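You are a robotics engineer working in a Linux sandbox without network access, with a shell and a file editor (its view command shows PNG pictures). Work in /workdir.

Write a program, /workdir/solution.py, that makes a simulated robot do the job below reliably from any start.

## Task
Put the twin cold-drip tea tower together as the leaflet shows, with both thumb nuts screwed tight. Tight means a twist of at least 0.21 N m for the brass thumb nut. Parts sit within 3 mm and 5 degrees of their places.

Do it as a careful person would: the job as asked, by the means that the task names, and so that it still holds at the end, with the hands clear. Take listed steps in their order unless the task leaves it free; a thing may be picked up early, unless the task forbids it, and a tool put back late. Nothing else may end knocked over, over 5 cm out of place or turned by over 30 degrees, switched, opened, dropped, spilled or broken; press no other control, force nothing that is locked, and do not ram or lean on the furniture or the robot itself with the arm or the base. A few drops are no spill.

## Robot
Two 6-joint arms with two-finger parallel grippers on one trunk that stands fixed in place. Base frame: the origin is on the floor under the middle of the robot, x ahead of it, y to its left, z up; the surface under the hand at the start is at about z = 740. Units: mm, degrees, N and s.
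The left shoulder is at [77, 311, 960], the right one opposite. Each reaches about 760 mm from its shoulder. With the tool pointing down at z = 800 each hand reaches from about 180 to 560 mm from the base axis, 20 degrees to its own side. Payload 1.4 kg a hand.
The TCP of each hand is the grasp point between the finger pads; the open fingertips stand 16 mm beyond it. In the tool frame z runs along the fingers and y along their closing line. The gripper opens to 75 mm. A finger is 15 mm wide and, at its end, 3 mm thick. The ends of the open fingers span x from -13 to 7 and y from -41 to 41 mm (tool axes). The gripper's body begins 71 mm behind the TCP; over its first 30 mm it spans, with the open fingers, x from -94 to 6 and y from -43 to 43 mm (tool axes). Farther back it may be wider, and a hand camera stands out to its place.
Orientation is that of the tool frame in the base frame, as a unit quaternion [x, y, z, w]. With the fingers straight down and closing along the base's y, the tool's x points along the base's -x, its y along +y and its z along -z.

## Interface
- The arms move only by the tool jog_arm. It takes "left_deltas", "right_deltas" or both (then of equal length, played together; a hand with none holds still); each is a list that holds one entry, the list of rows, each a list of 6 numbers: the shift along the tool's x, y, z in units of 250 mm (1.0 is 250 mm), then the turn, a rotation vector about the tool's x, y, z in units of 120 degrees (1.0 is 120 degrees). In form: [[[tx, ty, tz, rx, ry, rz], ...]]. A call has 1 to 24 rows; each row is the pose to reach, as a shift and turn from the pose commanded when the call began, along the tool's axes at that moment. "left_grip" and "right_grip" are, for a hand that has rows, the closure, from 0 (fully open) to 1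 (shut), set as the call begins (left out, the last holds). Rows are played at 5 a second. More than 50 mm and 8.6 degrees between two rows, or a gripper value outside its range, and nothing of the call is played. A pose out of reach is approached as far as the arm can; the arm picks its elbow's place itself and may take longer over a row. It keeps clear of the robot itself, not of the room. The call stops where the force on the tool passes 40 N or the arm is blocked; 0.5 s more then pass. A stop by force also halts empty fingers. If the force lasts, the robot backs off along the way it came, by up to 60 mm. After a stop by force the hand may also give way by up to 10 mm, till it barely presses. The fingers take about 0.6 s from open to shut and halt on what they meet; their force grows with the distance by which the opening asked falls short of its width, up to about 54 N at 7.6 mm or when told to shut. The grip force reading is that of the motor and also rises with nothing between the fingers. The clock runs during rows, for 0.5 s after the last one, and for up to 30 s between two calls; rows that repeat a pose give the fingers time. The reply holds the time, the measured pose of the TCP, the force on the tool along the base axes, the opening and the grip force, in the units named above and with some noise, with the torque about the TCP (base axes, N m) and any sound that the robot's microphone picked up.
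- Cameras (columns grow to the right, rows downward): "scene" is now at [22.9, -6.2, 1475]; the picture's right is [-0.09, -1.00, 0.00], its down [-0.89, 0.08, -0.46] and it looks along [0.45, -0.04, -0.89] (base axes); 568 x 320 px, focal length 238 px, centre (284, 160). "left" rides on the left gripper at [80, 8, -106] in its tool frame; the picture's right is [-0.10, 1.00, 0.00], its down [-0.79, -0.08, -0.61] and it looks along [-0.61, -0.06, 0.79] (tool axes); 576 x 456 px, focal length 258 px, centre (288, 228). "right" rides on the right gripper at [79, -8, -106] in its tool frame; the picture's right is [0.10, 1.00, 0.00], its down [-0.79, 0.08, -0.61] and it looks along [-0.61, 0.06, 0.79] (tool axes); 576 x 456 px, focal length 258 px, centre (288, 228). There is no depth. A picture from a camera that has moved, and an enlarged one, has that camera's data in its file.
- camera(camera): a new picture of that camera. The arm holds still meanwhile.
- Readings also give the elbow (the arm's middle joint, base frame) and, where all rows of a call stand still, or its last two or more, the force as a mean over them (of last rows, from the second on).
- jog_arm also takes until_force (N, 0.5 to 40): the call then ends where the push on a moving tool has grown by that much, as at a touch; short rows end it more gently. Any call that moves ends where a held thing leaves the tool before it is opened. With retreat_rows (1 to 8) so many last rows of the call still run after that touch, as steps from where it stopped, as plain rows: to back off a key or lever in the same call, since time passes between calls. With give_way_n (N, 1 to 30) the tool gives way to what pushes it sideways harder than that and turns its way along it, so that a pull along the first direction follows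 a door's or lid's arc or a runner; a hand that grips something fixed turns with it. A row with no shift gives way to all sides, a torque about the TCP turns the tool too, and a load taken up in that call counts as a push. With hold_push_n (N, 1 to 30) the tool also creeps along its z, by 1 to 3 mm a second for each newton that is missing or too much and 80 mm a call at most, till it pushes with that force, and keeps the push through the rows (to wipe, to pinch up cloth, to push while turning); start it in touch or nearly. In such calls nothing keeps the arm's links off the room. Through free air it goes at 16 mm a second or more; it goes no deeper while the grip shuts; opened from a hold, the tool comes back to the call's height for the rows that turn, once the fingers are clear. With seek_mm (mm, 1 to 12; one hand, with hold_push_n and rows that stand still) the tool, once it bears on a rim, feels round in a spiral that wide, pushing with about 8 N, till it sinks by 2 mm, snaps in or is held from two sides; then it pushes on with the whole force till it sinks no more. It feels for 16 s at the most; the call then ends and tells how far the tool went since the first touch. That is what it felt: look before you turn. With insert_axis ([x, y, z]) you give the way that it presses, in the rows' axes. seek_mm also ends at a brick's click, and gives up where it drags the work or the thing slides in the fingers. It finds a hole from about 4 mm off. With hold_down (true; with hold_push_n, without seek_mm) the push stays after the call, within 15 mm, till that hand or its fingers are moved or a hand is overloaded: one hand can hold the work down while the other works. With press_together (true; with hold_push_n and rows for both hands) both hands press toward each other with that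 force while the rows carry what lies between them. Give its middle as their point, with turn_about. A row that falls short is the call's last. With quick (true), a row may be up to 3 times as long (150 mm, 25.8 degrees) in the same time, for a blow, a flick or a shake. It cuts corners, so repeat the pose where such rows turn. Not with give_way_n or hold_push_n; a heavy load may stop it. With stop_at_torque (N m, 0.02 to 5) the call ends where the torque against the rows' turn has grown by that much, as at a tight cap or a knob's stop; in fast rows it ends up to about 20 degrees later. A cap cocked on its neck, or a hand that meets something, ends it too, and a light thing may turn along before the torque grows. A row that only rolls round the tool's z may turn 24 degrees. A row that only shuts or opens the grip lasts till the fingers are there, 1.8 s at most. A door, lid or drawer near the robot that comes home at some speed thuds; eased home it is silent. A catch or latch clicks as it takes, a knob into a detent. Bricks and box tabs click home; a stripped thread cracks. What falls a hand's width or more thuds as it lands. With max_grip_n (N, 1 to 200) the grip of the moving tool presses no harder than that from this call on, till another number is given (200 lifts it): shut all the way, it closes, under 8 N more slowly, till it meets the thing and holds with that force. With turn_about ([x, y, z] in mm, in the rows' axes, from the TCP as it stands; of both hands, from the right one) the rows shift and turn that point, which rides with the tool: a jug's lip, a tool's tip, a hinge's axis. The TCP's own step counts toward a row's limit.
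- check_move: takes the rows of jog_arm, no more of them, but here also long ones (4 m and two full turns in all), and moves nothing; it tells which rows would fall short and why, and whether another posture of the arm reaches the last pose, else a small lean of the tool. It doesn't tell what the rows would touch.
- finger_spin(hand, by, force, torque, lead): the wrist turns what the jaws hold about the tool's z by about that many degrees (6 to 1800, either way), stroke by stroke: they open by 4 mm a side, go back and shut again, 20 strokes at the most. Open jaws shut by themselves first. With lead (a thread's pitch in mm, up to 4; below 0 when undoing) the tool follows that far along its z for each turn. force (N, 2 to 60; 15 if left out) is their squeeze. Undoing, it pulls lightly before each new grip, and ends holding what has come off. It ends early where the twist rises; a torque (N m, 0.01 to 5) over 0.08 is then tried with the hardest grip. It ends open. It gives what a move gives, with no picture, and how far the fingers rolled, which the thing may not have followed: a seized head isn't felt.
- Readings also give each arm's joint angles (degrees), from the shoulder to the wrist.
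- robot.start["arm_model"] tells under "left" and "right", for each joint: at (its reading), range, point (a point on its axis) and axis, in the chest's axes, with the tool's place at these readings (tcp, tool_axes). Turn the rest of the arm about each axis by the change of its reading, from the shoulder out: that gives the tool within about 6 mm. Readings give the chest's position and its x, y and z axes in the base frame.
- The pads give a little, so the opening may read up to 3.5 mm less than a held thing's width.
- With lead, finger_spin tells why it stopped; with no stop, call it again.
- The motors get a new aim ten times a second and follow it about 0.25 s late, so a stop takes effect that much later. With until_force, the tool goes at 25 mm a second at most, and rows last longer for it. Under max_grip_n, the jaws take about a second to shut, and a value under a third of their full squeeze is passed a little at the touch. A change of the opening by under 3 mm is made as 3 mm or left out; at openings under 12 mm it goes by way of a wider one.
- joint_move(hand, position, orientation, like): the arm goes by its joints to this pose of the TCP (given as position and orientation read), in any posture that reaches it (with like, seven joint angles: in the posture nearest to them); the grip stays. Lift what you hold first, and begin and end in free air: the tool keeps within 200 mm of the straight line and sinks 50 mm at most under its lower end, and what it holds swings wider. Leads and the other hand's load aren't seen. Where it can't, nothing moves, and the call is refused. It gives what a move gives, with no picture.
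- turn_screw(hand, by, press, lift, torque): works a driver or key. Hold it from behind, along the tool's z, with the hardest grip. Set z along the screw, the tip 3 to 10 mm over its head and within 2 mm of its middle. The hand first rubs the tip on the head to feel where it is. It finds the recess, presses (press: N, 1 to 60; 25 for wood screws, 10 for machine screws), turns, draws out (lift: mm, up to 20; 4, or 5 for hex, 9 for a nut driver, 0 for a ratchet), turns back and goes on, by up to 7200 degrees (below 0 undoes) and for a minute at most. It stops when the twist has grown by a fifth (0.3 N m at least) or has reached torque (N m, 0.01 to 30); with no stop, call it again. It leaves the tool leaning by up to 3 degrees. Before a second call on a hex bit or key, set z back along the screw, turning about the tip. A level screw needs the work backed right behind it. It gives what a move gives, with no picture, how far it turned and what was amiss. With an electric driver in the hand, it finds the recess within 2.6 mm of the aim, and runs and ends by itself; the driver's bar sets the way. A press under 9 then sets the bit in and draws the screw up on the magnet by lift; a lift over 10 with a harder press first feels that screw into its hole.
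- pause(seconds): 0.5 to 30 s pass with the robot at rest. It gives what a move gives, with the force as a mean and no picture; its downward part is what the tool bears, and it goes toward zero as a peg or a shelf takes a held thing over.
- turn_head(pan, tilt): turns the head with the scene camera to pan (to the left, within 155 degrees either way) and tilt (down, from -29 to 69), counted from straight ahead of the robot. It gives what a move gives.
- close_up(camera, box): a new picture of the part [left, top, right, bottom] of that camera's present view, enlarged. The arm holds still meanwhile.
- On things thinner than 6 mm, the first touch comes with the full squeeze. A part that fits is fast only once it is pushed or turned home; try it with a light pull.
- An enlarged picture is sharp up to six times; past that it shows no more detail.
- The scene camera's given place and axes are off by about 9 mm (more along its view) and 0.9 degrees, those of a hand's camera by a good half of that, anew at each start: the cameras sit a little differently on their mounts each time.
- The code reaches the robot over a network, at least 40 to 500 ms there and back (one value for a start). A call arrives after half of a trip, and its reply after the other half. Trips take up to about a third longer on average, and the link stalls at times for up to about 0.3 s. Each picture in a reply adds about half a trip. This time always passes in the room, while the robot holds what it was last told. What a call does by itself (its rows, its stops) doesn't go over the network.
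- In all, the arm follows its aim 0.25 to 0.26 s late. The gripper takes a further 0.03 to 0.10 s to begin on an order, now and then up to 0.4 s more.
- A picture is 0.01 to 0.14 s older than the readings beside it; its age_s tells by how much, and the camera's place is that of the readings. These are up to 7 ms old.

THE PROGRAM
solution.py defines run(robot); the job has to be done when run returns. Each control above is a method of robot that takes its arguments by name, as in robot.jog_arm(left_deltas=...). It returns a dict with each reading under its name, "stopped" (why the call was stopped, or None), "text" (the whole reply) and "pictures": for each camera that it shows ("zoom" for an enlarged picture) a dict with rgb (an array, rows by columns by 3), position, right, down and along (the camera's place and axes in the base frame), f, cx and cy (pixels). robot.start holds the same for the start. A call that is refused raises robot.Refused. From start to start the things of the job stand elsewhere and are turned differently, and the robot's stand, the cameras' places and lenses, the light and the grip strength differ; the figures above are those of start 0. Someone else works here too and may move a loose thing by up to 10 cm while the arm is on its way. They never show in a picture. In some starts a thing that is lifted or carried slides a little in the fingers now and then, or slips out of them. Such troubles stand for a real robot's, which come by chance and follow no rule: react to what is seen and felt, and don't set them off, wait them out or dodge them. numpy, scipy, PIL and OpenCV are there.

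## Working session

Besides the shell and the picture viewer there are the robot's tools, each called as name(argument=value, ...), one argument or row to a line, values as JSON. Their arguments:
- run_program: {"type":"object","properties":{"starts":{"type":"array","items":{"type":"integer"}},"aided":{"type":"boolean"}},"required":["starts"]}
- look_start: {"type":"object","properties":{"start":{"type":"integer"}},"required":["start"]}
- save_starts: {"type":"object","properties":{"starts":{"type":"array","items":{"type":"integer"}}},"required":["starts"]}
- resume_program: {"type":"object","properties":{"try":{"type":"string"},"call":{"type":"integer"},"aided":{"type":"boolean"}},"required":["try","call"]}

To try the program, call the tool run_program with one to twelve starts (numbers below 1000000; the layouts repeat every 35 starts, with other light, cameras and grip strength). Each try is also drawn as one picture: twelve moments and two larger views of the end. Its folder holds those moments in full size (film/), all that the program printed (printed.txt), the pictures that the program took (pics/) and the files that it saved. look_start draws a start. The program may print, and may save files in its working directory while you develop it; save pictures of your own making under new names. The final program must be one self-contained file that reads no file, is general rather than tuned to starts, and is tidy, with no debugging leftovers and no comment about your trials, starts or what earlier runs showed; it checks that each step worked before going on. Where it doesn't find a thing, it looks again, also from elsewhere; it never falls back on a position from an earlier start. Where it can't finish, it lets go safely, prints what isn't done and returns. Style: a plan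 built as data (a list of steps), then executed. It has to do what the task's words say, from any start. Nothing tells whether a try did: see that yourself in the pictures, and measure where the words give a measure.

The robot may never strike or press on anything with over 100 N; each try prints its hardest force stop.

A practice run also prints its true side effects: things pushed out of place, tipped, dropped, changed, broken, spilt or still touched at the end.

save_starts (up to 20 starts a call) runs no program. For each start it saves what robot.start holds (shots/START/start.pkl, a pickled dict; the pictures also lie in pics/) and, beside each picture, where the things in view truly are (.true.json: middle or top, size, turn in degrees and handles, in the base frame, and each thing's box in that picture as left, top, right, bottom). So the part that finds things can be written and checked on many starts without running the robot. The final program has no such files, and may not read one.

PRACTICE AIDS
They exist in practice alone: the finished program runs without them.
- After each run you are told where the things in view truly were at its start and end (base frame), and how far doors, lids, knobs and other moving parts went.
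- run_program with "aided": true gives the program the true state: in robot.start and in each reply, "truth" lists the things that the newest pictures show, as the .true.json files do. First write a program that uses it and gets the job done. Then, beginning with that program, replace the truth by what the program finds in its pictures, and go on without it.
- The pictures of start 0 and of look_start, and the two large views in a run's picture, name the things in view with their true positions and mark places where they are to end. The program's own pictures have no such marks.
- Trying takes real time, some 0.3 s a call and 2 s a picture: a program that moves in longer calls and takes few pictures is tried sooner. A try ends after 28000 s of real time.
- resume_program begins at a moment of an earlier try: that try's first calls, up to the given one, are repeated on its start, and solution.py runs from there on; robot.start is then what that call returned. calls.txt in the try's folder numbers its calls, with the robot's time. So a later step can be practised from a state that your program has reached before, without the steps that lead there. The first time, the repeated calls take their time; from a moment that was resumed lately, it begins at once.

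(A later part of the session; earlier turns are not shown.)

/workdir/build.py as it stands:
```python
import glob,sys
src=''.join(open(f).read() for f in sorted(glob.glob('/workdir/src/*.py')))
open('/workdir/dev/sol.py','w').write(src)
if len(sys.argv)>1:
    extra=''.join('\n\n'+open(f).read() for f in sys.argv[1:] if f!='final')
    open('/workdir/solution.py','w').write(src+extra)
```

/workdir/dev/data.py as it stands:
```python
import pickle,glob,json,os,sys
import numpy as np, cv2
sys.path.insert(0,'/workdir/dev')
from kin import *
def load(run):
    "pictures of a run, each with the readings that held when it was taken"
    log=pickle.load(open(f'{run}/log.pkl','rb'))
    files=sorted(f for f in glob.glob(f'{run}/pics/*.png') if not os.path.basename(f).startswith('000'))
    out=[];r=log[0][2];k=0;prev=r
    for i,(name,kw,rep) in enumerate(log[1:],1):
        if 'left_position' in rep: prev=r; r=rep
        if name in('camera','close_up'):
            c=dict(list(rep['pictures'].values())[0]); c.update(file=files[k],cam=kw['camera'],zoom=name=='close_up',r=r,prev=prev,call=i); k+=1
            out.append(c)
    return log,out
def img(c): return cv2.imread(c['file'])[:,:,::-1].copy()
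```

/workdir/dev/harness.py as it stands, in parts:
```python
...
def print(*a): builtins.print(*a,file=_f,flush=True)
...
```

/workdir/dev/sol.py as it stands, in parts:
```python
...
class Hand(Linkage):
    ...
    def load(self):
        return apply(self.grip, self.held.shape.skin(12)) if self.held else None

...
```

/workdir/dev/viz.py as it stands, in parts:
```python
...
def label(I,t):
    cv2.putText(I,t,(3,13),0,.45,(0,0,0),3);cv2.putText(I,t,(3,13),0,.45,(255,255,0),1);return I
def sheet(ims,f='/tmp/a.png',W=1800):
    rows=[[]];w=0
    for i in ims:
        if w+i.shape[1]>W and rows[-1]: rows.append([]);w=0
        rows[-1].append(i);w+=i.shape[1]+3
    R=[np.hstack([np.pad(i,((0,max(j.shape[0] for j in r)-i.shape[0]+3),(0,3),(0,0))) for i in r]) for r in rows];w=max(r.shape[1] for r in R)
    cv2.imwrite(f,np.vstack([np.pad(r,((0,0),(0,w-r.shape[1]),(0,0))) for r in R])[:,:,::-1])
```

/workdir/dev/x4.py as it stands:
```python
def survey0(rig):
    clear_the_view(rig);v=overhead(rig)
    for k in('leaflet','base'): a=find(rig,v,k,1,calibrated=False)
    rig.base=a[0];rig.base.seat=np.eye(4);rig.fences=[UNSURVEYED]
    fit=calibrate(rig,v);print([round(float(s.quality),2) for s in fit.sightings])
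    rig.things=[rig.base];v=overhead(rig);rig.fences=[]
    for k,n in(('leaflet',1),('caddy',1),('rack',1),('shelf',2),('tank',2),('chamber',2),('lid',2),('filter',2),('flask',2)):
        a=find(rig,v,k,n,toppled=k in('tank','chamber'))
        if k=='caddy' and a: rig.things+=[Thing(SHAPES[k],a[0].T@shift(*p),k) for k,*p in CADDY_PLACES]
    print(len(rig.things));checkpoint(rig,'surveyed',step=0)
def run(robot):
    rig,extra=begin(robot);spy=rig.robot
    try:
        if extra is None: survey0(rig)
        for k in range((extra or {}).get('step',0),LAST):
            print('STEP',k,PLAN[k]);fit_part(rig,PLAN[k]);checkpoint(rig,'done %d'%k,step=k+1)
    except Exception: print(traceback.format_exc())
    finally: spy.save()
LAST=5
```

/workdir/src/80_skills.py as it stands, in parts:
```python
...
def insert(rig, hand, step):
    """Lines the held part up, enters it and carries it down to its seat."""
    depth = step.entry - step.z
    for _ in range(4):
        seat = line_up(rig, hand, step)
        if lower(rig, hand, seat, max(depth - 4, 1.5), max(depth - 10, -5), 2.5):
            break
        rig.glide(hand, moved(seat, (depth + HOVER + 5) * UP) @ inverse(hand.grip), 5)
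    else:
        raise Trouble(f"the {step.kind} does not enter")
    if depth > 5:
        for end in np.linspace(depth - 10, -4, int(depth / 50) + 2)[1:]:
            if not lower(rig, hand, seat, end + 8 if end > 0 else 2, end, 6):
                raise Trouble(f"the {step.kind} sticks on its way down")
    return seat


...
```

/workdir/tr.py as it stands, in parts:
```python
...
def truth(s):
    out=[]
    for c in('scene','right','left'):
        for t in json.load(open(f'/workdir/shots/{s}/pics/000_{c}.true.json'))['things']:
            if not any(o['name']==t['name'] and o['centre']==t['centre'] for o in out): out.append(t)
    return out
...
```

```bash
cd /workdir && tail -22 runs/015_start17/out.txt && sed -i 's/^LAST=5/LAST=12/' dev/x4.py && sed -i 's/np.linspace(depth - 10, -4, int(depth \/ 50) + 2)\[1:\]/np.linspace(depth - 10, -8, int(depth \/ 50) + 2)[1:]/; s/end + 8 if end > 0 else 2, end, 6/end + 11 if end > 0 else 3, end, 6/; s/max(depth - 4, 1.5), max(depth - 10, -5), 2.5/max(depth - 3, 1.5), max(depth - 12, -7), 2.5/' src/80_skills.py && echo /workdir/runs/015_start17/ck_0212.pkl > dev/resume.txt && python3 build.py dev/harness.py dev/x4.py
```

```text
  #180 seated ba:0.24/26 fl:0.86/202 | ba:0.88/159 fl:0.00/1
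  #180 seated [-0.79 -0.3 -0.43 -0.51 -0.06 -0.0]
CK done 3 [#180 t336 real368]
STEP 4 Step(kind='shelf', x=0, z=120, entry=264.0, host='base')
  #180 grasp left 18.51 [368.47 350.33 750.07] [-75.54 0.0 13.01 -164.44 0.0 73.21]
  #184 confirm sh:0.80/104 | sh:0.87/185
  #188 at grasp [-2.85 0.24 -1.49 -0.0 -0.38 0.03]
  #189 shut [-3.58 0.27 -0.52 0.1 -0.87 -0.21] 55.30
  #193 sight ba:0.00/0 sh:0.91/141 | ba:0.93/89 sh:0.80/116
  #193 doubt [1.08 1.29 0.83] grip change [-0.52 0.02 -0.9 0.32 0.0 0.3] base [0.35 -0.03 0.0 0.0 0.0 -0.33]
  #201 sight ba:0.00/0 sh:0.89/145 | ba:0.92/90 sh:0.82/122
  #201 doubt [0.95 1.06 0.68] grip change [0.3 0.38 0.56 0.03 -0.14 -0.07] base [0.03 0.09 0.0 0.0 0.0 0.24]
  #201 misses [[0.23 -0.34 -1.17] [-0.4 -0.37 -1.88] [-0.07 -0.52 -1.18]]
  #202 lower 134.00 134.84 [-0.12 -0.0 134.63 -0.1 0.11 0.17] [3.0 -1.3 -0.3]
  #203 lower 88.00 92.65 [0.18 -1.07 92.08 -0.57 0.29 0.3] [1.2 -0.8 -0.6]
  #204 lower 42.00 51.71 [-0.97 -0.98 50.79 -0.96 0.47 0.21] [-1.1 1.0 -0.3]
  #205 lower 42.00 44.42 [0.28 -0.71 44.22 -0.54 0.1 0.37] [-0.4 0.5 -1.1]
  #206 lower -4.00 4.93 [-0.63 -0.89 4.36 -0.72 0.29 0.36] [-0.5 0.5 -0.4]
  #207 lower -4.00 1.30 [-0.83 -0.93 0.52 -0.68 0.4 0.26] [-1.6 1.1 -1.9]
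  #212 seated ba:0.89/51 sh:0.76/100 | ba:0.87/159 sh:0.80/194
  #212 seated [-0.55 0.1 0.73 -0.01 0.25 -0.11]
CK done 4 [#212 t408 real449]
```

resume_program(
  try="015_start17",
  call=212,
)

```text
start 17: the program ran to its end; ended at 483 s after 31 calls; force stops 0; side effects: drip chamber1 is still touched; picture: runs/016_start17/film.png
truly, at the start (base frame, mm): slate tower base middle [458.0, 9.0, 872.0], turned -87.0 degrees; walnut shelf middle [279.0, 335.0, 758.0], turned -81.0 degrees; walnut shelf middle [368.0, 349.0, 758.0], turned -81.0 degrees; bamboo spacer middle [462.0, 391.0, 798.0], turned -89.0 degrees; bamboo spacer middle [464.0, 271.0, 798.0], turned -89.0 degrees; glass flask middle [311.0, -123.0, 779.0], turned -149.0 degrees; amber leaf chamber middle [684.0, -355.0, 776.0], turned 83.0 degrees; steel filter middle [435.0, -189.0, 774.0], turned -118.0 degrees; blue water tank middle [284.0, -16.0, 786.0], turned 26.0 degrees; walnut lid middle [337.0, -256.0, 749.0], turned -81.0 degrees; bamboo spacer middle [463.0, 331.0, 798.0], turned -89.0 degrees; bamboo spacer middle [465.0, 211.0, 798.0], turned -89.0 degrees; glass flask middle [594.0, -12.0, 779.0], turned -35.0 degrees; amber leaf chamber middle [257.0, -434.0, 776.0], turned -13.0 degrees; steel filter middle [302.0, -513.0, 774.0], turned 22.0 degrees; blue water tank middle [634.0, -264.0, 786.0], turned 72.0 degrees
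truly, at the end (base frame, mm): slate tower base middle [458.0, 9.0, 872.0], turned -87.0 degrees; walnut shelf middle [279.0, 335.0, 758.0], turned -81.0 degrees; walnut shelf middle [459.0, 9.0, 868.0], turned -87.0 degrees; bamboo spacer middle [462.0, 391.0, 798.0], turned -89.0 degrees; bamboo spacer middle [453.0, 121.0, 812.0], turned -116.0 degrees; glass flask middle [462.0, -36.0, 796.0], turned -146.0 degrees; amber leaf chamber middle [684.0, -355.0, 776.0], turned 83.0 degrees; steel filter middle [435.0, -189.0, 774.0], turned -118.0 degrees; blue water tank middle [284.0, -16.0, 786.0], turned 26.0 degrees; walnut lid middle [337.0, -256.0, 749.0], turned -81.0 degrees; bamboo spacer middle [463.0, 331.0, 798.0], turned -89.0 degrees; bamboo spacer middle [464.0, -102.0, 812.0], turned -147.0 degrees; glass flask middle [455.0, 53.0, 796.0], turned -22.0 degrees; amber leaf chamber middle [462.0, -35.0, 891.0], turned 51.0 degrees; steel filter middle [302.0, -513.0, 774.0], turned 22.0 degrees; blue water tank middle [634.0, -264.0, 786.0], turned 72.0 degrees
```

```bash
cd /workdir && cat runs/016_start17/out.txt; ls runs/016_start17/v; tail -3 runs/016_start17/calls.txt | cut -c1-400
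```

```text
STEP 5 Step(kind='chamber', x=-45.0, z=110, entry=132, host='shelf')
  #212 grasp right 28.30 [256.75 -435.41 738.21] [0.0 0.0 60.0 124.95 72.14 -58.27]
  #219 confirm ch:0.86/244 | ch:0.00/4
  #223 at grasp [-0.87 0.68 0.55 -0.24 -0.08 -0.05]
  #224 shut [0.27 -0.39 0.62 -0.34 0.1 -0.27] 43.80
  #229 sight ba:0.85/31 sh:0.73/129 ch:0.86/148 | ba:0.92/34 sh:0.77/80 ch:0.00/0
  #229 doubt [0.67 0.71] grip change [-0.53 0.93 0.73 0.04 0.09 -0.04] base [-1.49 0.42 0.0 0.0 0.0 0.14]
  #233 sight ba:0.85/28 sh:0.77/131 ch:0.87/150 | ba:0.93/32 sh:0.83/75 ch:0.00/0
  #233 doubt [0.57 0.63] grip change [0.26 0.19 0.13 -0.09 0.15 0.11] base [0.68 0.45 0.0 0.0 0.0 -0.17]
  #233 misses [[1.05 -2.93 -0.89] [1.14 -3.24 -0.89]]
  #238 sight ba:0.89/27 sh:0.77/126 ch:0.86/149 | ba:0.91/35 sh:0.85/73 ch:0.00/0
  #238 doubt [0.58 0.63] grip change [-0.29 0.07 0.01 0.01 0.07 -0.01] base [0.01 -0.0 0.0 0.0 0.0 -0.04]
  #238 misses [[0.77 -0.53 0.63] [0.8 -0.63 0.63]]
  #239 lower 10 10.23 [-0.04 -0.01 10.23 0.02 -0.12 0.02] [0.5 0.3 0.7]
  #240 lower -8.00 3.17 [0.84 -0.96 3.17 -0.95 0.57 0.3] [1.3 2.8 5.7]
  #241 lower -8.00 3.04 [0.72 -1.15 3.04 -1.16 0.36 0.28] [-2.8 -1.5 2.8]
  #242 lower -8.00 3.15 [0.38 -1.5 3.15 -1.24 0.49 0.24] [-2.7 -2.7 2.3]
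  #243 lower -8.00 3.06 [0.53 -1.35 3.06 -1.28 0.34 0.19] [-3.6 -2.5 2.1]
Traceback (most recent call last):
  File "solution.py", line 1607, in run
    print('STEP',k,PLAN[k]);fit_part(rig,PLAN[k]);checkpoint(rig,'done %d'%k,step=k+1)
                            ~~~~~~~~^^^^^^^^^^^^^
  File "solution.py", line 1494, in fit_part
    insert(rig, hand, step)
    ~~~~~~^^^^^^^^^^^^^^^^^
  File "solution.py", line 1455, in insert
    raise Trouble(f"the {step.kind} sticks on its way down")
<run_path>.Trouble: the chamber sticks on its way down

0219_confirm.jpg
0229_sight.jpg
0233_sight.jpg
0238_sight.jpg
241 472.8 s jog_arm
242 477.8 s jog_arm
243 482.8 s jog_arm
```

View /workdir/runs/016_start17/v/0238_sight.jpg

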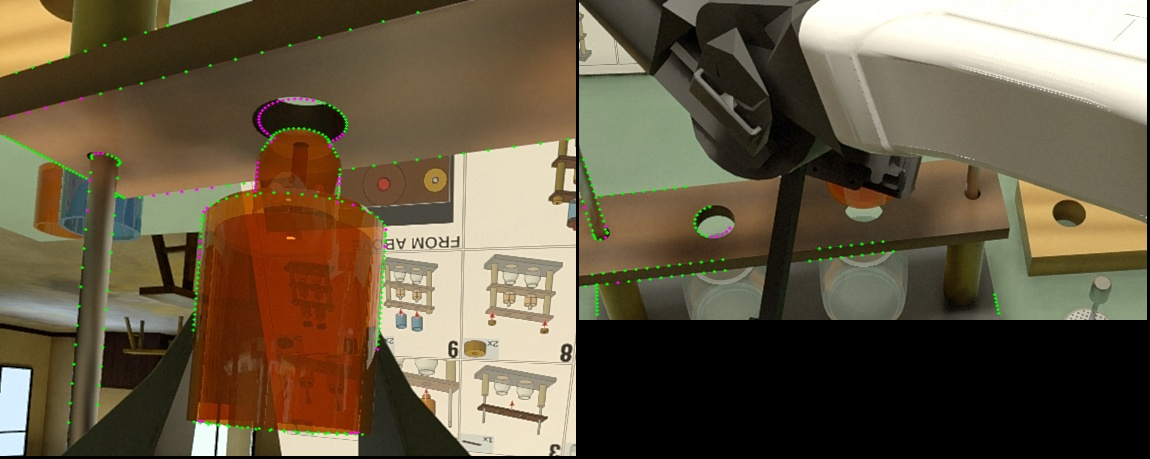

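```bash
cd /workdir && cat tr.py; ls shots/17 shots/17/pics; python3 -c "
import json,glob
for f in glob.glob('shots/17/pics/*scene*.true.json'):
    d=json.load(open(f))
    for t in (d if isinstance(d,list) else d.get('things',d))[:5]: print(t)
"; ls runs/016_start17 runs/016_start17/film
```

```text
import json,glob,pickle
def truth(s):
    out=[]
    for c in('scene','right','left'):
        for t in json.load(open(f'/workdir/shots/{s}/pics/000_{c}.true.json'))['things']:
            if not any(o['name']==t['name'] and o['centre']==t['centre'] for o in out): out.append(t)
    return out
if __name__=='__main__':
  for s in range(35):
    T=truth(s); st=pickle.load(open(f'/workdir/shots/{s}/start.pkl','rb'))
    print('---',s,len(T),st['chest position'],st['head pan, tilt'],st['left_position'],st['right_position'])
    d={}
    for t in T: d.setdefault(t['name'],[]).append(t)
    print('  '+' | '.join(n.split()[-1]+' '+' '.join('(%d,%d,%d;%d%s)'%(*t['centre'],t['yaw'],(' TILT%d'%t['tilt'] if t['tilt'] else '')) for t in L) for n,L in d.items() if 'spacer' not in n))
shots/17:
pics
start.pkl

shots/17/pics:
000_left.json
000_left.png
000_left.true.json
000_right.json
000_right.png
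000_right.true.json
000_scene.json
000_scene.png
000_scene.true.json
{'name': 'slate tower base', 'centre': [458.0, 9.0, 872.0], 'size': [270.0, 110.0, 264.0], 'yaw': -87.0, 'tilt': 0, 'foot_top_z': [740.0, 1004.0], 'box': [247, 118, 323, 173]}
{'name': 'walnut shelf', 'centre': [279.0, 335.0, 758.0], 'size': [260.0, 56.0, 12.0], 'yaw': -81.0, 'tilt': 0, 'foot_top_z': [752.0, 764.0], 'box': [153, 186, 229, 209]}
{'name': 'walnut shelf', 'centre': [368.0, 349.0, 758.0], 'size': [260.0, 56.0, 12.0], 'yaw': -81.0, 'tilt': 0, 'foot_top_z': [752.0, 764.0], 'box': [158, 165, 229, 186]}
{'name': 'bamboo spacer', 'centre': [462.0, 391.0, 798.0], 'size': [24.0, 24.0, 100.0], 'yaw': -89.0, 'tilt': 0, 'foot_top_z': [748.0, 848.0], 'box': [179, 139, 195, 158]}
{'name': 'bamboo spacer', 'centre': [464.0, 271.0, 798.0], 'size': [24.0, 24.0, 100.0], 'yaw': -89.0, 'tilt': 0, 'foot_top_z': [748.0, 848.0], 'box': [211, 140, 224, 159]}
runs/016_start17:
calls.txt
film
film.png
log.pkl
out.txt
pics
printed.txt
solution.py
v

runs/016_start17/film:
00_0s.png
01_22s.png
02_50s.png
03_70s.png
04_95s.png
05_141s.png
06_188s.png
07_223s.png
08_279s.png
09_329s.png
10_418s.png
11_483s.png
```

```bash
cd /workdir && ls runs/015_start17/pics | head -80 | tr '\n' ' '; cat dev/mont.py dev/viz.py; cat dev/dims.py
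```

```text
000_left.json 000_left.png 000_right.json 000_right.png 000_scene.json 000_scene.png 008_scene.json 008_scene.png 009_zoom.json 009_zoom.png 010_zoom.json 010_zoom.png 011_zoom.json 011_zoom.png 012_zoom.json 012_zoom.png 013_zoom.json 013_zoom.png 014_zoom.json 014_zoom.png 018_zoom.json 018_zoom.png 020_zoom.json 020_zoom.png 023_zoom.json 023_zoom.png 026_zoom.json 026_zoom.png 028_zoom.json 028_zoom.png 032_zoom.json 032_zoom.png 035_zoom.json 035_zoom.png 037_zoom.json 037_zoom.png 040_zoom.json 040_zoom.png 046_zoom.json 046_zoom.png 048_zoom.json 048_zoom.png 051_zoom.json 051_zoom.png 053_zoom.json 053_zoom.png 056_zoom.json 056_zoom.png 060_zoom.json 060_zoom.png 062_zoom.json 062_zoom.png 065_zoom.json 065_zoom.png 067_zoom.json 067_zoom.png 070_zoom.json 070_zoom.png 071_zoom.json 071_zoom.png 072_zoom.json 072_zoom.png 073_zoom.json 073_zoom.png 074_zoom.json 074_zoom.png 075_zoom.json 075_zoom.png 079_zoom.json 079_zoom.png 080_zoom.json 080_zoom.png 090_zoom.json 090_zoom.png 091_zoom.json 091_zoom.png 094_zoom.json 094_zoom.png 095_zoom.json 095_zoom.png import sys
from PIL import Image, ImageDraw
def mont(files,out,cols=3,scale=1):
    ims=[Image.open(f).convert('RGB') for f in files]
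    ims=[i.resize((int(i.width*scale),int(i.height*scale)),Image.LANCZOS) for i in ims]
    w=max(i.width for i in ims);h=max(i.height for i in ims)
    W=Image.new('RGB',(w*min(cols,len(ims)),h*((len(ims)+cols-1)//cols)))
    for k,(i,f) in enumerate(zip(ims,files)):
        ImageDraw.Draw(i).text((4,4),f.split('/')[-1],fill='yellow'); W.paste(i,((k%cols)*w,(k//cols)*h))
    W.save(out)
if __name__=='__main__': mont(sys.argv[4:],sys.argv[1],int(sys.argv[2]),float(sys.argv[3]))
import numpy as np,cv2
def overlay(adj,sightings,k=2,gain=1.0,crop=False):
    v=sightings[0].view
    I=cv2.resize(np.clip(255*(v.rgb/255.)**.8*gain,0,255).astype(np.uint8),None,fx=k,fy=k,interpolation=cv2.INTER_CUBIC);allp=[]
    for s in sightings:
        if s.points is None or not len(s.points): continue
        px=adj.project(s)[0];allp.append(px)
        ok=np.abs(((s.targets-px)*s.normals).sum(1))<max(1,s.tolerance) if s.used and len(s.targets)==len(px) else np.zeros(len(px),bool)
        for p,o,c in zip((px+.5)*k-.5,ok,s.clear if s.used and len(s.clear)==len(px) else ok):
            cv2.circle(I,(int(p[0]*16),int(p[1]*16)),14,(0,255,0) if o and c>.4 else (255,0,255),-1,cv2.LINE_AA,4)
    if crop and allp:
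        P=np.vstack(allp)*k;lo=np.maximum(P.min(0)-25,0).astype(int);hi=(P.max(0)+25).astype(int);I=I[lo[1]:hi[1],lo[0]:hi[0]]
    return np.ascontiguousarray(I)
def label(I,t):
    cv2.putText(I,t,(3,13),0,.45,(0,0,0),3);cv2.putText(I,t,(3,13),0,.45,(255,255,0),1);return I
def sheet(ims,f='/tmp/a.png',W=1800):
    rows=[[]];w=0
    for i in ims:
        if w+i.shape[1]>W and rows[-1]: rows.append([]);w=0
        rows[-1].append(i);w+=i.shape[1]+3
    R=[np.hstack([np.pad(i,((0,max(j.shape[0] for j in r)-i.shape[0]+3),(0,3),(0,0))) for i in r]) for r in rows];w=max(r.shape[1] for r in R)
    cv2.imwrite(f,np.vstack([np.pad(r,((0,0),(0,w-r.shape[1]),(0,0))) for r in R])[:,:,::-1])
# adjustment with free shape dimensions
import sys,pickle,time;sys.path[:0]=['/workdir/dev','/workdir']
from sol import *
from viz import *
from data import img,load
np.set_printoptions(precision=2,suppress=True,linewidth=170)
class Dims(Adjustment):
    def __init__(s,models):
        super().__init__();s.models={}
        for k,(fn,par) in models.items():
            s.models[k]=(fn,par,s.unknowns(len(par)))
        s.rebuild()
    def values(s,k,d=None):
        fn,par,c=s.models[k];return {n:v+sd*s.x[i]+(0.01 if d==i else 0) for (n,(v,sd)),i in zip(par.items(),c)}
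    def rebuild(s):
        s.shapes={k:m[0](**s.values(k)) for k,m in s.models.items()}
        s.pert={k:[m[0](**s.values(k,i)) for i in m[2]] for k,m in s.models.items()}
        for k,sh in s.shapes.items(): sh.kind=k
        for g in s.sightings:
            if hasattr(g.shape,'kind'): g.shape=s.shapes[g.shape.kind]
    def dims(s,rounds=4,reach=3):
        for _ in range(rounds):
            extra=[]
            for g in s.sightings: s.measure(g,reach)
            H,b=np.eye(len(s.x)),-s.x
            for g in s.sightings:
                if not g.used: continue
                px,sl=s.project(g);miss=((g.targets-px)*g.normals).sum(1);rows=np.einsum('ij,ijk->ik',g.normals,sl);J=rows@s.relative_slope(g)
                if hasattr(g.shape,'kind'):
                    T=s.pose(g.node);eye=apply(inverse(T),s.pose(g.camera)[:3,3]);P=g.shape.contour(eye,5/g.scale)[0]
                    idx=np.linalg.norm(g.points[:,None]-P,axis=2).argmin(1);fn,par,c=s.models[g.shape.kind]
                    for i,sh,(v,sd) in zip(c,s.pert[g.shape.kind],par.values()):
                        Q=sh.contour(eye,5/g.scale)[0]
                        if len(Q)==len(P):
                            d=(Q-P)[idx]/.01
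                            if abs(d).max()<20: J[:,i]+=sd*(rows[:,:3]*(d@T[:3,:3].T)).sum(1)
                tr=g.clear**2/(1+(miss/g.tolerance)**2)**2;w=tr/(.16+(.04+(.05*g.scale)**2)*np.bincount(g.edges,tr)[g.edges])
                H+=J.T*w@J;b=b+J.T*w@miss
            s.x=s.x+np.linalg.solve(H,b);s.cache={};s.rebuild()
        C=np.sqrt(np.diag(np.linalg.inv(H)))
        for k,(fn,par,c) in s.models.items(): print(k,' '.join('%s=%.2f(%.2f)'%(n,v,C[i]*par[n][1]) for (n,v),i in zip(s.values(k).items(),c)))
```

```bash
cd /workdir && python3 dev/mont.py /tmp/a.png 3 1 runs/015_start17/pics/{018,023,028,035,048,056}_zoom.png; cat dev/dims1.py
```

```text
from dims import *
from align import things
def base(slab,rx,rr,sx,sr,L,W,dep):
    sh=Shape().box((-L,L),(-W,W),(0,slab))
    for side in(-1,1):
        sh.lathe([(rr,slab),(rr,244),(3.8,244),(3.8,262),(2.9,264)],[(2.9,264)],(side*rx,0));sh.ring(sr,slab,(side*sx,0))
    return sh
def shelf(rx,rr,sx,sr,L,W):
    sh=Shape().box((-L,L),(-W,W),(0,12))
    for side,z in itertools.product((-1,1),(0,12)): sh.ring(rr,z,(side*rx,0)).ring(sr,z,(side*sx,0))
    return sh
def spacer(r,b): return Shape().lathe([(r,0),(r,100)],[(r,0),(r,100),(b,0),(b,100)])
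for s in (11,9,17):
    run=f'/workdir/runs/005_start{s}';S=pickle.load(open(run+'/sfm.pkl','rb'));TH=things(s)
    adj=Dims({'base':(base,dict(slab=(20,1),rx=(112,1),rr=(3.9,1),sx=(45,1),sr=(25.5,1),L=(135,.03),W=(55,.3),dep=(3,1))),'shelf':(shelf,dict(rx=(112,1),rr=(4.25,1),sx=(45,1),sr=(11.2,1),L=(130,.03),W=(28,.3))),'spacer':(spacer,dict(r=(11.9,.5),b=(5.2,1)))})
    root=adj.node(shift(400,0,800),spread(6,.8));sc=adj.unknowns(1)
    nodes=[(k,adj.node(T,spread((.4,.4,0),(0,0,.3)))) for k,T in TH if k in('base','shelf','spacer')];ims=[];cams={}
    for i in range(0,len(S['T']),2):
        T=shift(-400,0,-800)@S.get('Ttrue',S['T'])[i];p=S['pics'][i]
        if S['n'][i]<80: continue
        cam=adj.node(pose(T[:3,:3]),spread(.4,.05),Node(root,pose(at=T[:3,3]),sc,np.r_[T[:3,3]*.01,0,0,0][:,None]))
        v=View(img(p),p['f'],(p['cx'],p['cy']))
        L=[adj.see(v,cam,n,adj.shapes[k],np.vstack([(adj.shapes if a in adj.shapes else SHAPES)[a].planes_at(b) for a,b in TH])) for k,n in nodes]
        if i%12==0: ims.append(L)
    adj.dims(4,2);print('root',twist_of(shift(-400,0,-800)@adj.pose(root))/[1,1,1,DEG,DEG,DEG],'scale',adj.x[sc],len(adj.sightings),np.median([g.quality for g in adj.sightings]))
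    R=adj.pose(root);k=1+adj.x[sc][0]*.01
    S['Xtrue']=apply(R,(S.get('Xtrue',S['X'])-[400,0,800])*k);S['Ttrue']=[R@pose(T[:3,:3],(T[:3,3]-[400,0,800])*k) for T in S.get('Ttrue',S['T'])];pickle.dump(S,open(run+'/sfm.pkl','wb'))
    if s==11: sheet([overlay(adj,L,1.5)[:450] for L in ims])
```

View /tmp/a.png

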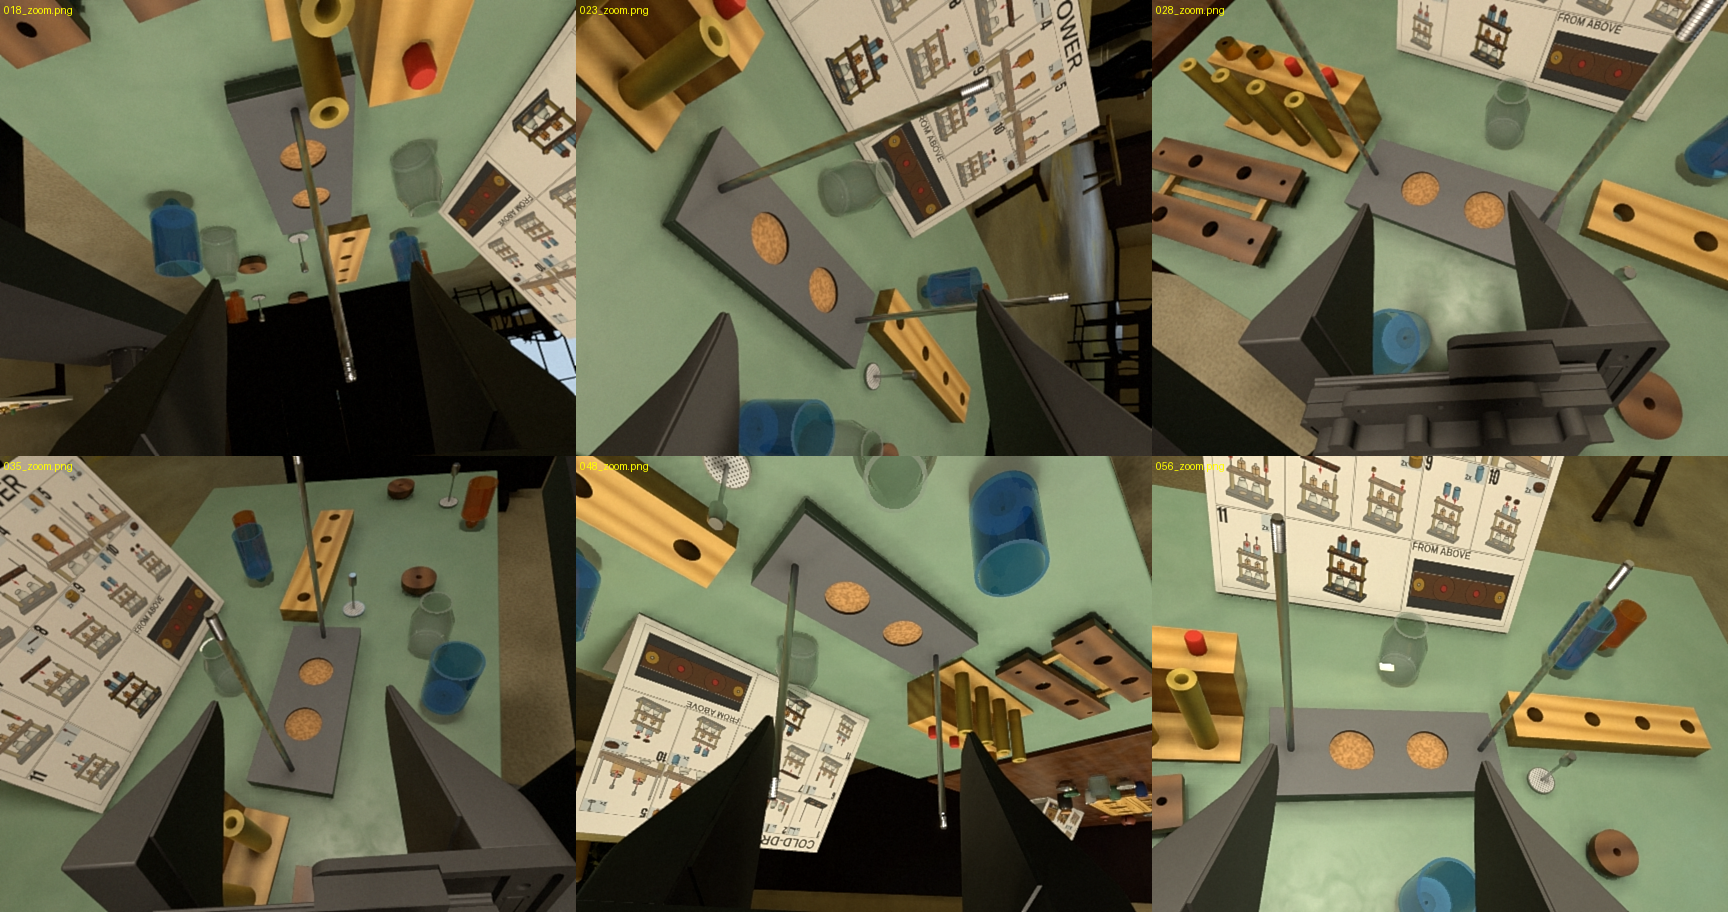

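```bash
cd /workdir && python3 -c "
from tr import truth
for s in range(35):
    for t in truth(s):
        if ('tank' in t['name'] or 'chamber' in t['name']) and (t['tilt'] or t['foot_top_z'][0]>741): print(s,t['name'][-7:],t['centre'],t['size'],t['tilt'],t['foot_top_z'])
print({t['name']:t['size'] for s in range(35) for t in truth(s) if not t['tilt']})
"; cat dev/dims2.py | head -40
```

```text
2 er tank [411.0, -227.0, 792.0] [56.0, 56.0, 92.0] 0 [746.0, 838.0]
3 chamber [398.0, -605.0, 763.0] [46.0, 46.0, 72.0] 90 [735.0, 791.0]
5 chamber [363.0, -407.0, 763.0] [46.0, 46.0, 72.0] 90 [731.0, 795.0]
5 er tank [589.0, -166.0, 768.0] [56.0, 56.0, 92.0] 90 [734.0, 801.0]
10 chamber [544.0, -583.0, 763.0] [46.0, 46.0, 72.0] 90 [740.0, 786.0]
13 er tank [323.0, -382.0, 774.0] [56.0, 56.0, 92.0] 68 [727.0, 822.0]
20 chamber [602.0, -508.0, 767.0] [46.0, 46.0, 72.0] 56 [724.0, 809.0]
24 er tank [572.0, -243.0, 771.0] [56.0, 56.0, 92.0] 80 [731.0, 811.0]
26 er tank [567.0, -228.0, 776.0] [56.0, 56.0, 92.0] 61 [719.0, 832.0]
28 er tank [470.0, -273.0, 792.0] [56.0, 56.0, 92.0] 0 [746.0, 838.0]
{'slate tower base': [270.0, 110.0, 264.0], 'walnut shelf': [260.0, 56.0, 12.0], 'bamboo spacer': [24.0, 24.0, 100.0], 'glass flask': [58.0, 58.0, 79.0], 'amber leaf chamber': [46.0, 46.0, 72.0], 'steel filter': [37.0, 37.0, 68.0], 'blue water tank': [56.0, 56.0, 92.0], 'walnut lid': [57.0, 57.0, 19.0], 'drip needle': [18.0, 18.0, 95.0]}
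from r6 import *
from align import things
def flask(r0,z0,z1,rn,zn,rl,ri,fl): return Shape().lathe([(r0,0),(29,z0),(29,z1),(rn,zn),(rl,79)],[(r0,0),(rl,79),(ri,79)])
def vessel(R,H):
    def f(r0,z0,rs,zs,wall,fl): return Shape().lathe([(r0,0),(rs,z0),(rs,zs),(R,zs),(R,H)],[(r0,0),(R,zs),(R,H),(R-wall,H)])
    return f
def filt(R,z1,rs,zk,rk,rt,z0): return Shape().lathe([(R,z0),(R,z1),(rs,z1),(rs,zk),(rk,zk),(rk,66.5),(rt,68)],[(R,z0),(R,z1),(rk,zk),(rt,68)])
def lid(z1,rh,R): return Shape().lathe([(24,0),(24,z1),(R,z1),(R,19)],[(R,z1),(R,19),(rh,19)])
def nut(R,z0,z1,b): return Shape().lathe([(R,z0),(R,z1)],[(R,z0),(R,z1),(b,z1)])
def needle(R,z0,rt,z1): return Shape().lathe([(R,z0),(R,93),(rt,z1)],[(R,z0),(rt,z1)])
def caddy(x0,x1,y0,y1,bx0,bx1,by0,by1,h): return Shape().box((x0,x1),(y0,y1),(0,8)).box((bx0,bx1),(by0,by1),(8,h))
P,L=pictures('/workdir/runs/006_start11');TH=things(11)
S=pickle.load(open('/workdir/runs/005_start11/sfm.pkl','rb'))
if len(sys.argv)>1:
    C=shift(506.5,268,740)@spin(2,-92.2*DEG);O=C[:3,3];U,V=C[:3,0],C[:3,1];ims=[]
    best=lambda X:sorted([dict(p,T=T) for T,p,n in zip(S['Ttrue'],S['pics'],S['n']) if n>80],key=lambda p:np.linalg.norm(proj(p,np.array(X))-[288,120])+.5*np.linalg.norm(p['T'][:3,3]-X)+300*((X-p['T'][:3,3])@p['T'][:3,2]<0))
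    b=best(O)
    ims=[rect(b[0],O+[0,0,8],U,V,(-140,140),(-50,110),2.4),rect(b[1],O+[0,0,8],U,V,(-140,140),(-50,110),2.4),rect(b[0],O+[0,0,80],U,V,(-140,140),(-50,110),2.4),rect(P[60],O+[0,0,80],U,V,(-140,140),(-50,110),2.4)]
    C=shift(380.5,317,740)@spin(2,-94*DEG);b=best(C[:3,3]);ims.append(rect(b[0],C[:3,3]+[0,0,12],C[:3,0],C[:3,1],(-140,140),(-100,100),2))
    O=np.array([540,-350,740.]);b=best(O);ims.append(rect(b[0],O+[0,0,30],[0,-1,0],[1,0,0],(-160,160),(-80,80),2.2))
    sheet(ims,W=1400);sys.exit()
adj=Dims({'flask':(flask,dict(r0=(25,2),z0=(6,3),z1=(50,3),rn=(20,2),zn=(72,2),rl=(20.5,1),ri=(17.5,1),fl=(4,1))),
 'chamber':(vessel(23,72),dict(r0=(7,2),z0=(6,3),rs=(10.2,1),zs=(17,3),wall=(3,1),fl=(3,1))),'tank':(vessel(28,92),dict(r0=(7,2),z0=(6,3),rs=(10.2,1),zs=(17,3),wall=(2.5,1),fl=(3,1))),
 'filter':(filt,dict(R=(18.5,.3),z1=(4,2),rs=(2,.5),zk=(52,2),rk=(6.5,.5),rt=(5,1),z0=(.5,1))),'lid':(lid,dict(z1=(8,3),rh=(5.2,1),R=(28.5,.5))),
 'nut':(nut,dict(R=(14.8,1),z0=(80,2),z1=(96,2),b=(4.2,.5))),'needle':(needle,dict(R=(8.8,.5),z0=(77,3),rt=(7.2,1),z1=(95,.5)))})
TH+=[('nut',shift(567.5,296,740)),('nut',shift(570,356,740)),('needle',shift(565,236,743)),('needle',shift(562.7,176,743))]
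nodes=[(k,adj.node(T,spread((.4,.4,0) if k not in('nut','needle') else (2,2,0),(0,0,.3)))) for k,T in TH];ims=[]
others=np.vstack([(adj.shapes if a in adj.shapes else SHAPES)[a].planes_at(b) for a,b in TH])
for i,p in [(i,p) for i,p in P.items() if p['cam']!='scene']+[(0,dict(p,T=T)) for T,p,n in list(zip(S['Ttrue'],S['pics'],S['n']))[::3] if n>80]:
    cam=adj.node(p['T'],spread(.8,.12) if i else spread(.4,.05));v=View(img(p),p['f'],(p['cx'],p['cy']))
    G=[adj.see(v,cam,n,(adj.shapes if k in adj.shapes else SHAPES)[k],others,least=.15) for k,n in nodes]
    if i in(10,12,15,17,20,22,25,27,48,53,55,30): ims.append([g for g in G if g.used] or G)
adj.dims(4,6);adj.dims(4,3)
print([(k,adj.pose(n)[:3,3]) for k,n in nodes[-4:]])
sheet([overlay(adj,L,.75) for L in ims])
```

View /workdir/runs/016_start17/film.png

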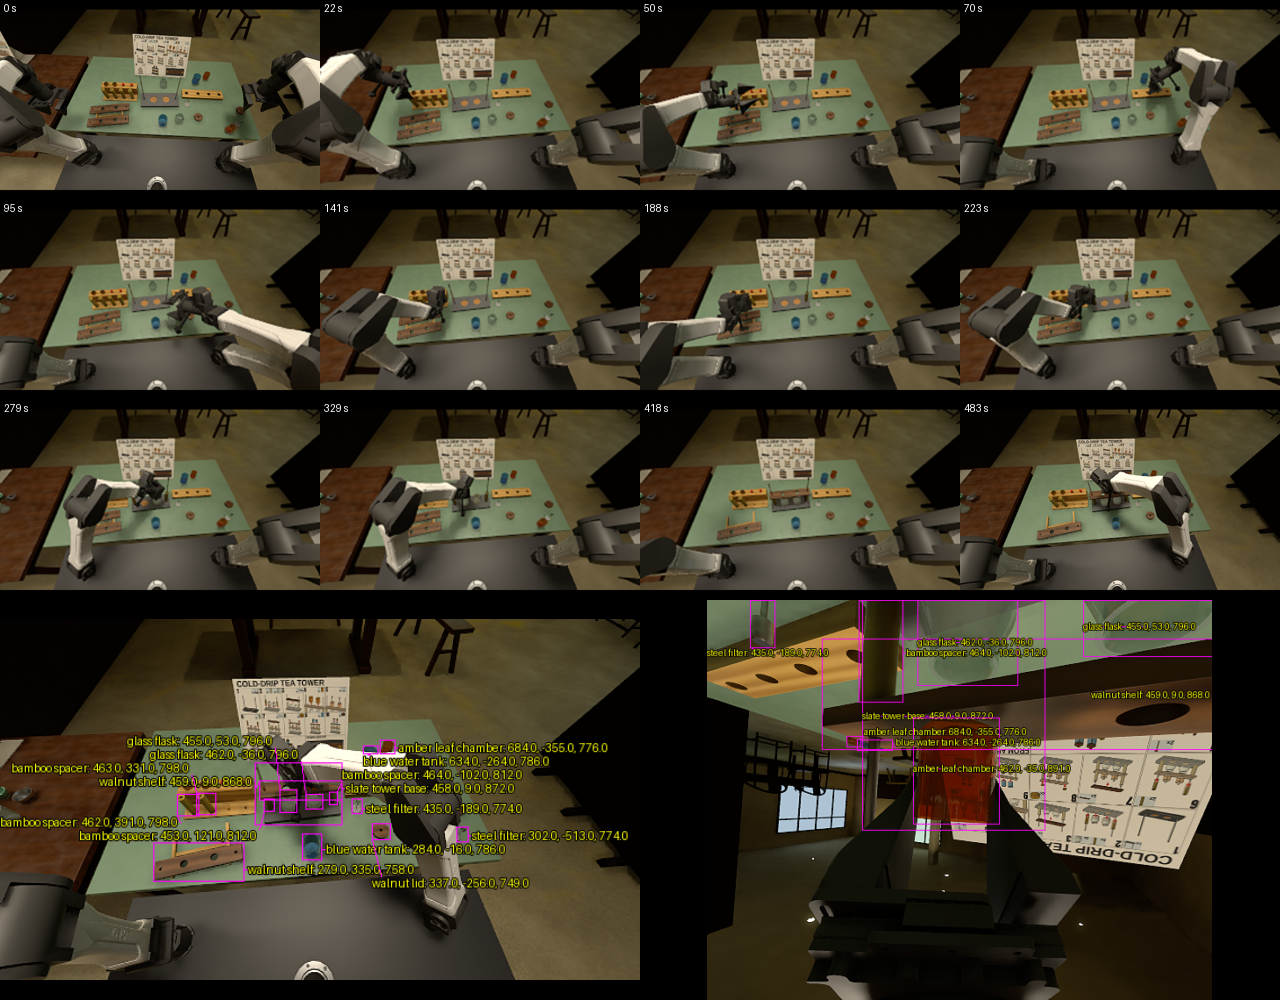

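```bash
cd /workdir && ls runs/016_start17/pics | tr '\n' ' '; python3 -c "
import cv2,numpy as np,glob
fs=sorted(glob.glob('runs/016_start17/pics/*zoom.png'))
ims=[]
for f in (fs[0],fs[-2]):
    I=cv2.imread(f);I=(255*(I/255.)**.6).astype(np.uint8);ims.append(cv2.resize(I,None,fx=1.5,fy=1.5,interpolation=cv2.INTER_CUBIC))
cv2.imwrite('/tmp/a.png',np.hstack(ims))"
```

```text
247_zoom.json 247_zoom.png 254_zoom.json 254_zoom.png 255_zoom.json 255_zoom.png 265_zoom.json 265_zoom.png 266_zoom.json 266_zoom.png 269_zoom.json 269_zoom.png 270_zoom.json 270_zoom.png 275_zoom.json 275_zoom.png 276_zoom.json 276_zoom.png Traceback (most recent call last):
  File "<string>", line 7, in <module>
    cv2.imwrite('/tmp/a.png',np.hstack(ims))
                             ~~~~~~~~~^^^^^
    return _nx.concatenate(arrs, 1, dtype=dtype, casting=casting)
           ~~~~~~~~~~~~~~~^^^^^^^^^^^^^^^^^^^^^^^^^^^^^^^^^^^^^^^
ValueError: all the input array dimensions except for the concatenation axis must match exactly, but along dimension 0, the array at index 0 has size 480 and the array at index 1 has size 684
```

View /tmp/a.png

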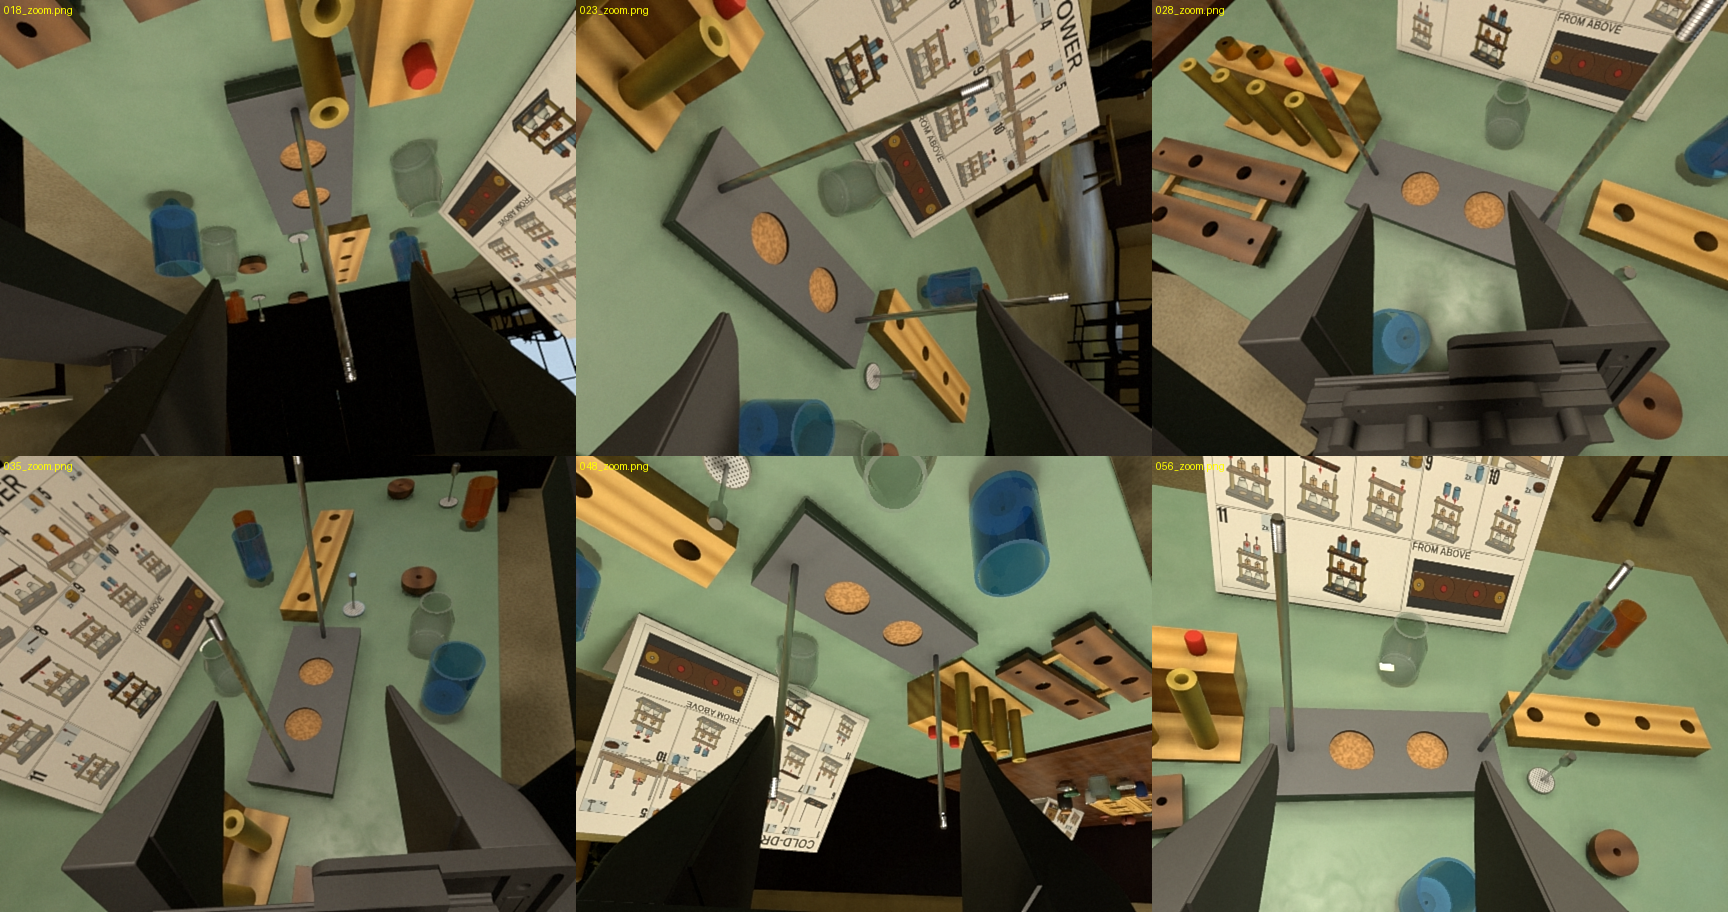

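```bash
cd /workdir && cat > dev/show.py <<'E'
import sys,cv2,numpy as np,os
sys.path[:0]=['/workdir/dev'];import viz
if os.path.exists('/tmp/a.png'): os.remove('/tmp/a.png')
k=float(sys.argv[1]);ims=[]
for f in sys.argv[2:]:
    f,*c=f.split(':');I=cv2.imread(f)[:,:,::-1]
    if c: x0,y0,x1,y1=map(int,c[0].split(','));I=I[y0:y1,x0:x1]
    I=(255*(I/255.)**(.65 if f.endswith('png') else 1)).astype(np.uint8)
    ims.append(viz.label(np.ascontiguousarray(cv2.resize(I,None,fx=k,fy=k,interpolation=cv2.INTER_CUBIC if k>1 else cv2.INTER_AREA)),os.path.basename(f)))
viz.sheet(ims,'/tmp/a.png',1800)
E
python3 dev/show.py 1.6 runs/016_start17/pics/254_zoom.png:100,0,480,456 runs/016_start17/pics/275_zoom.png:100,50,480,456
```

```text
(no output)
```

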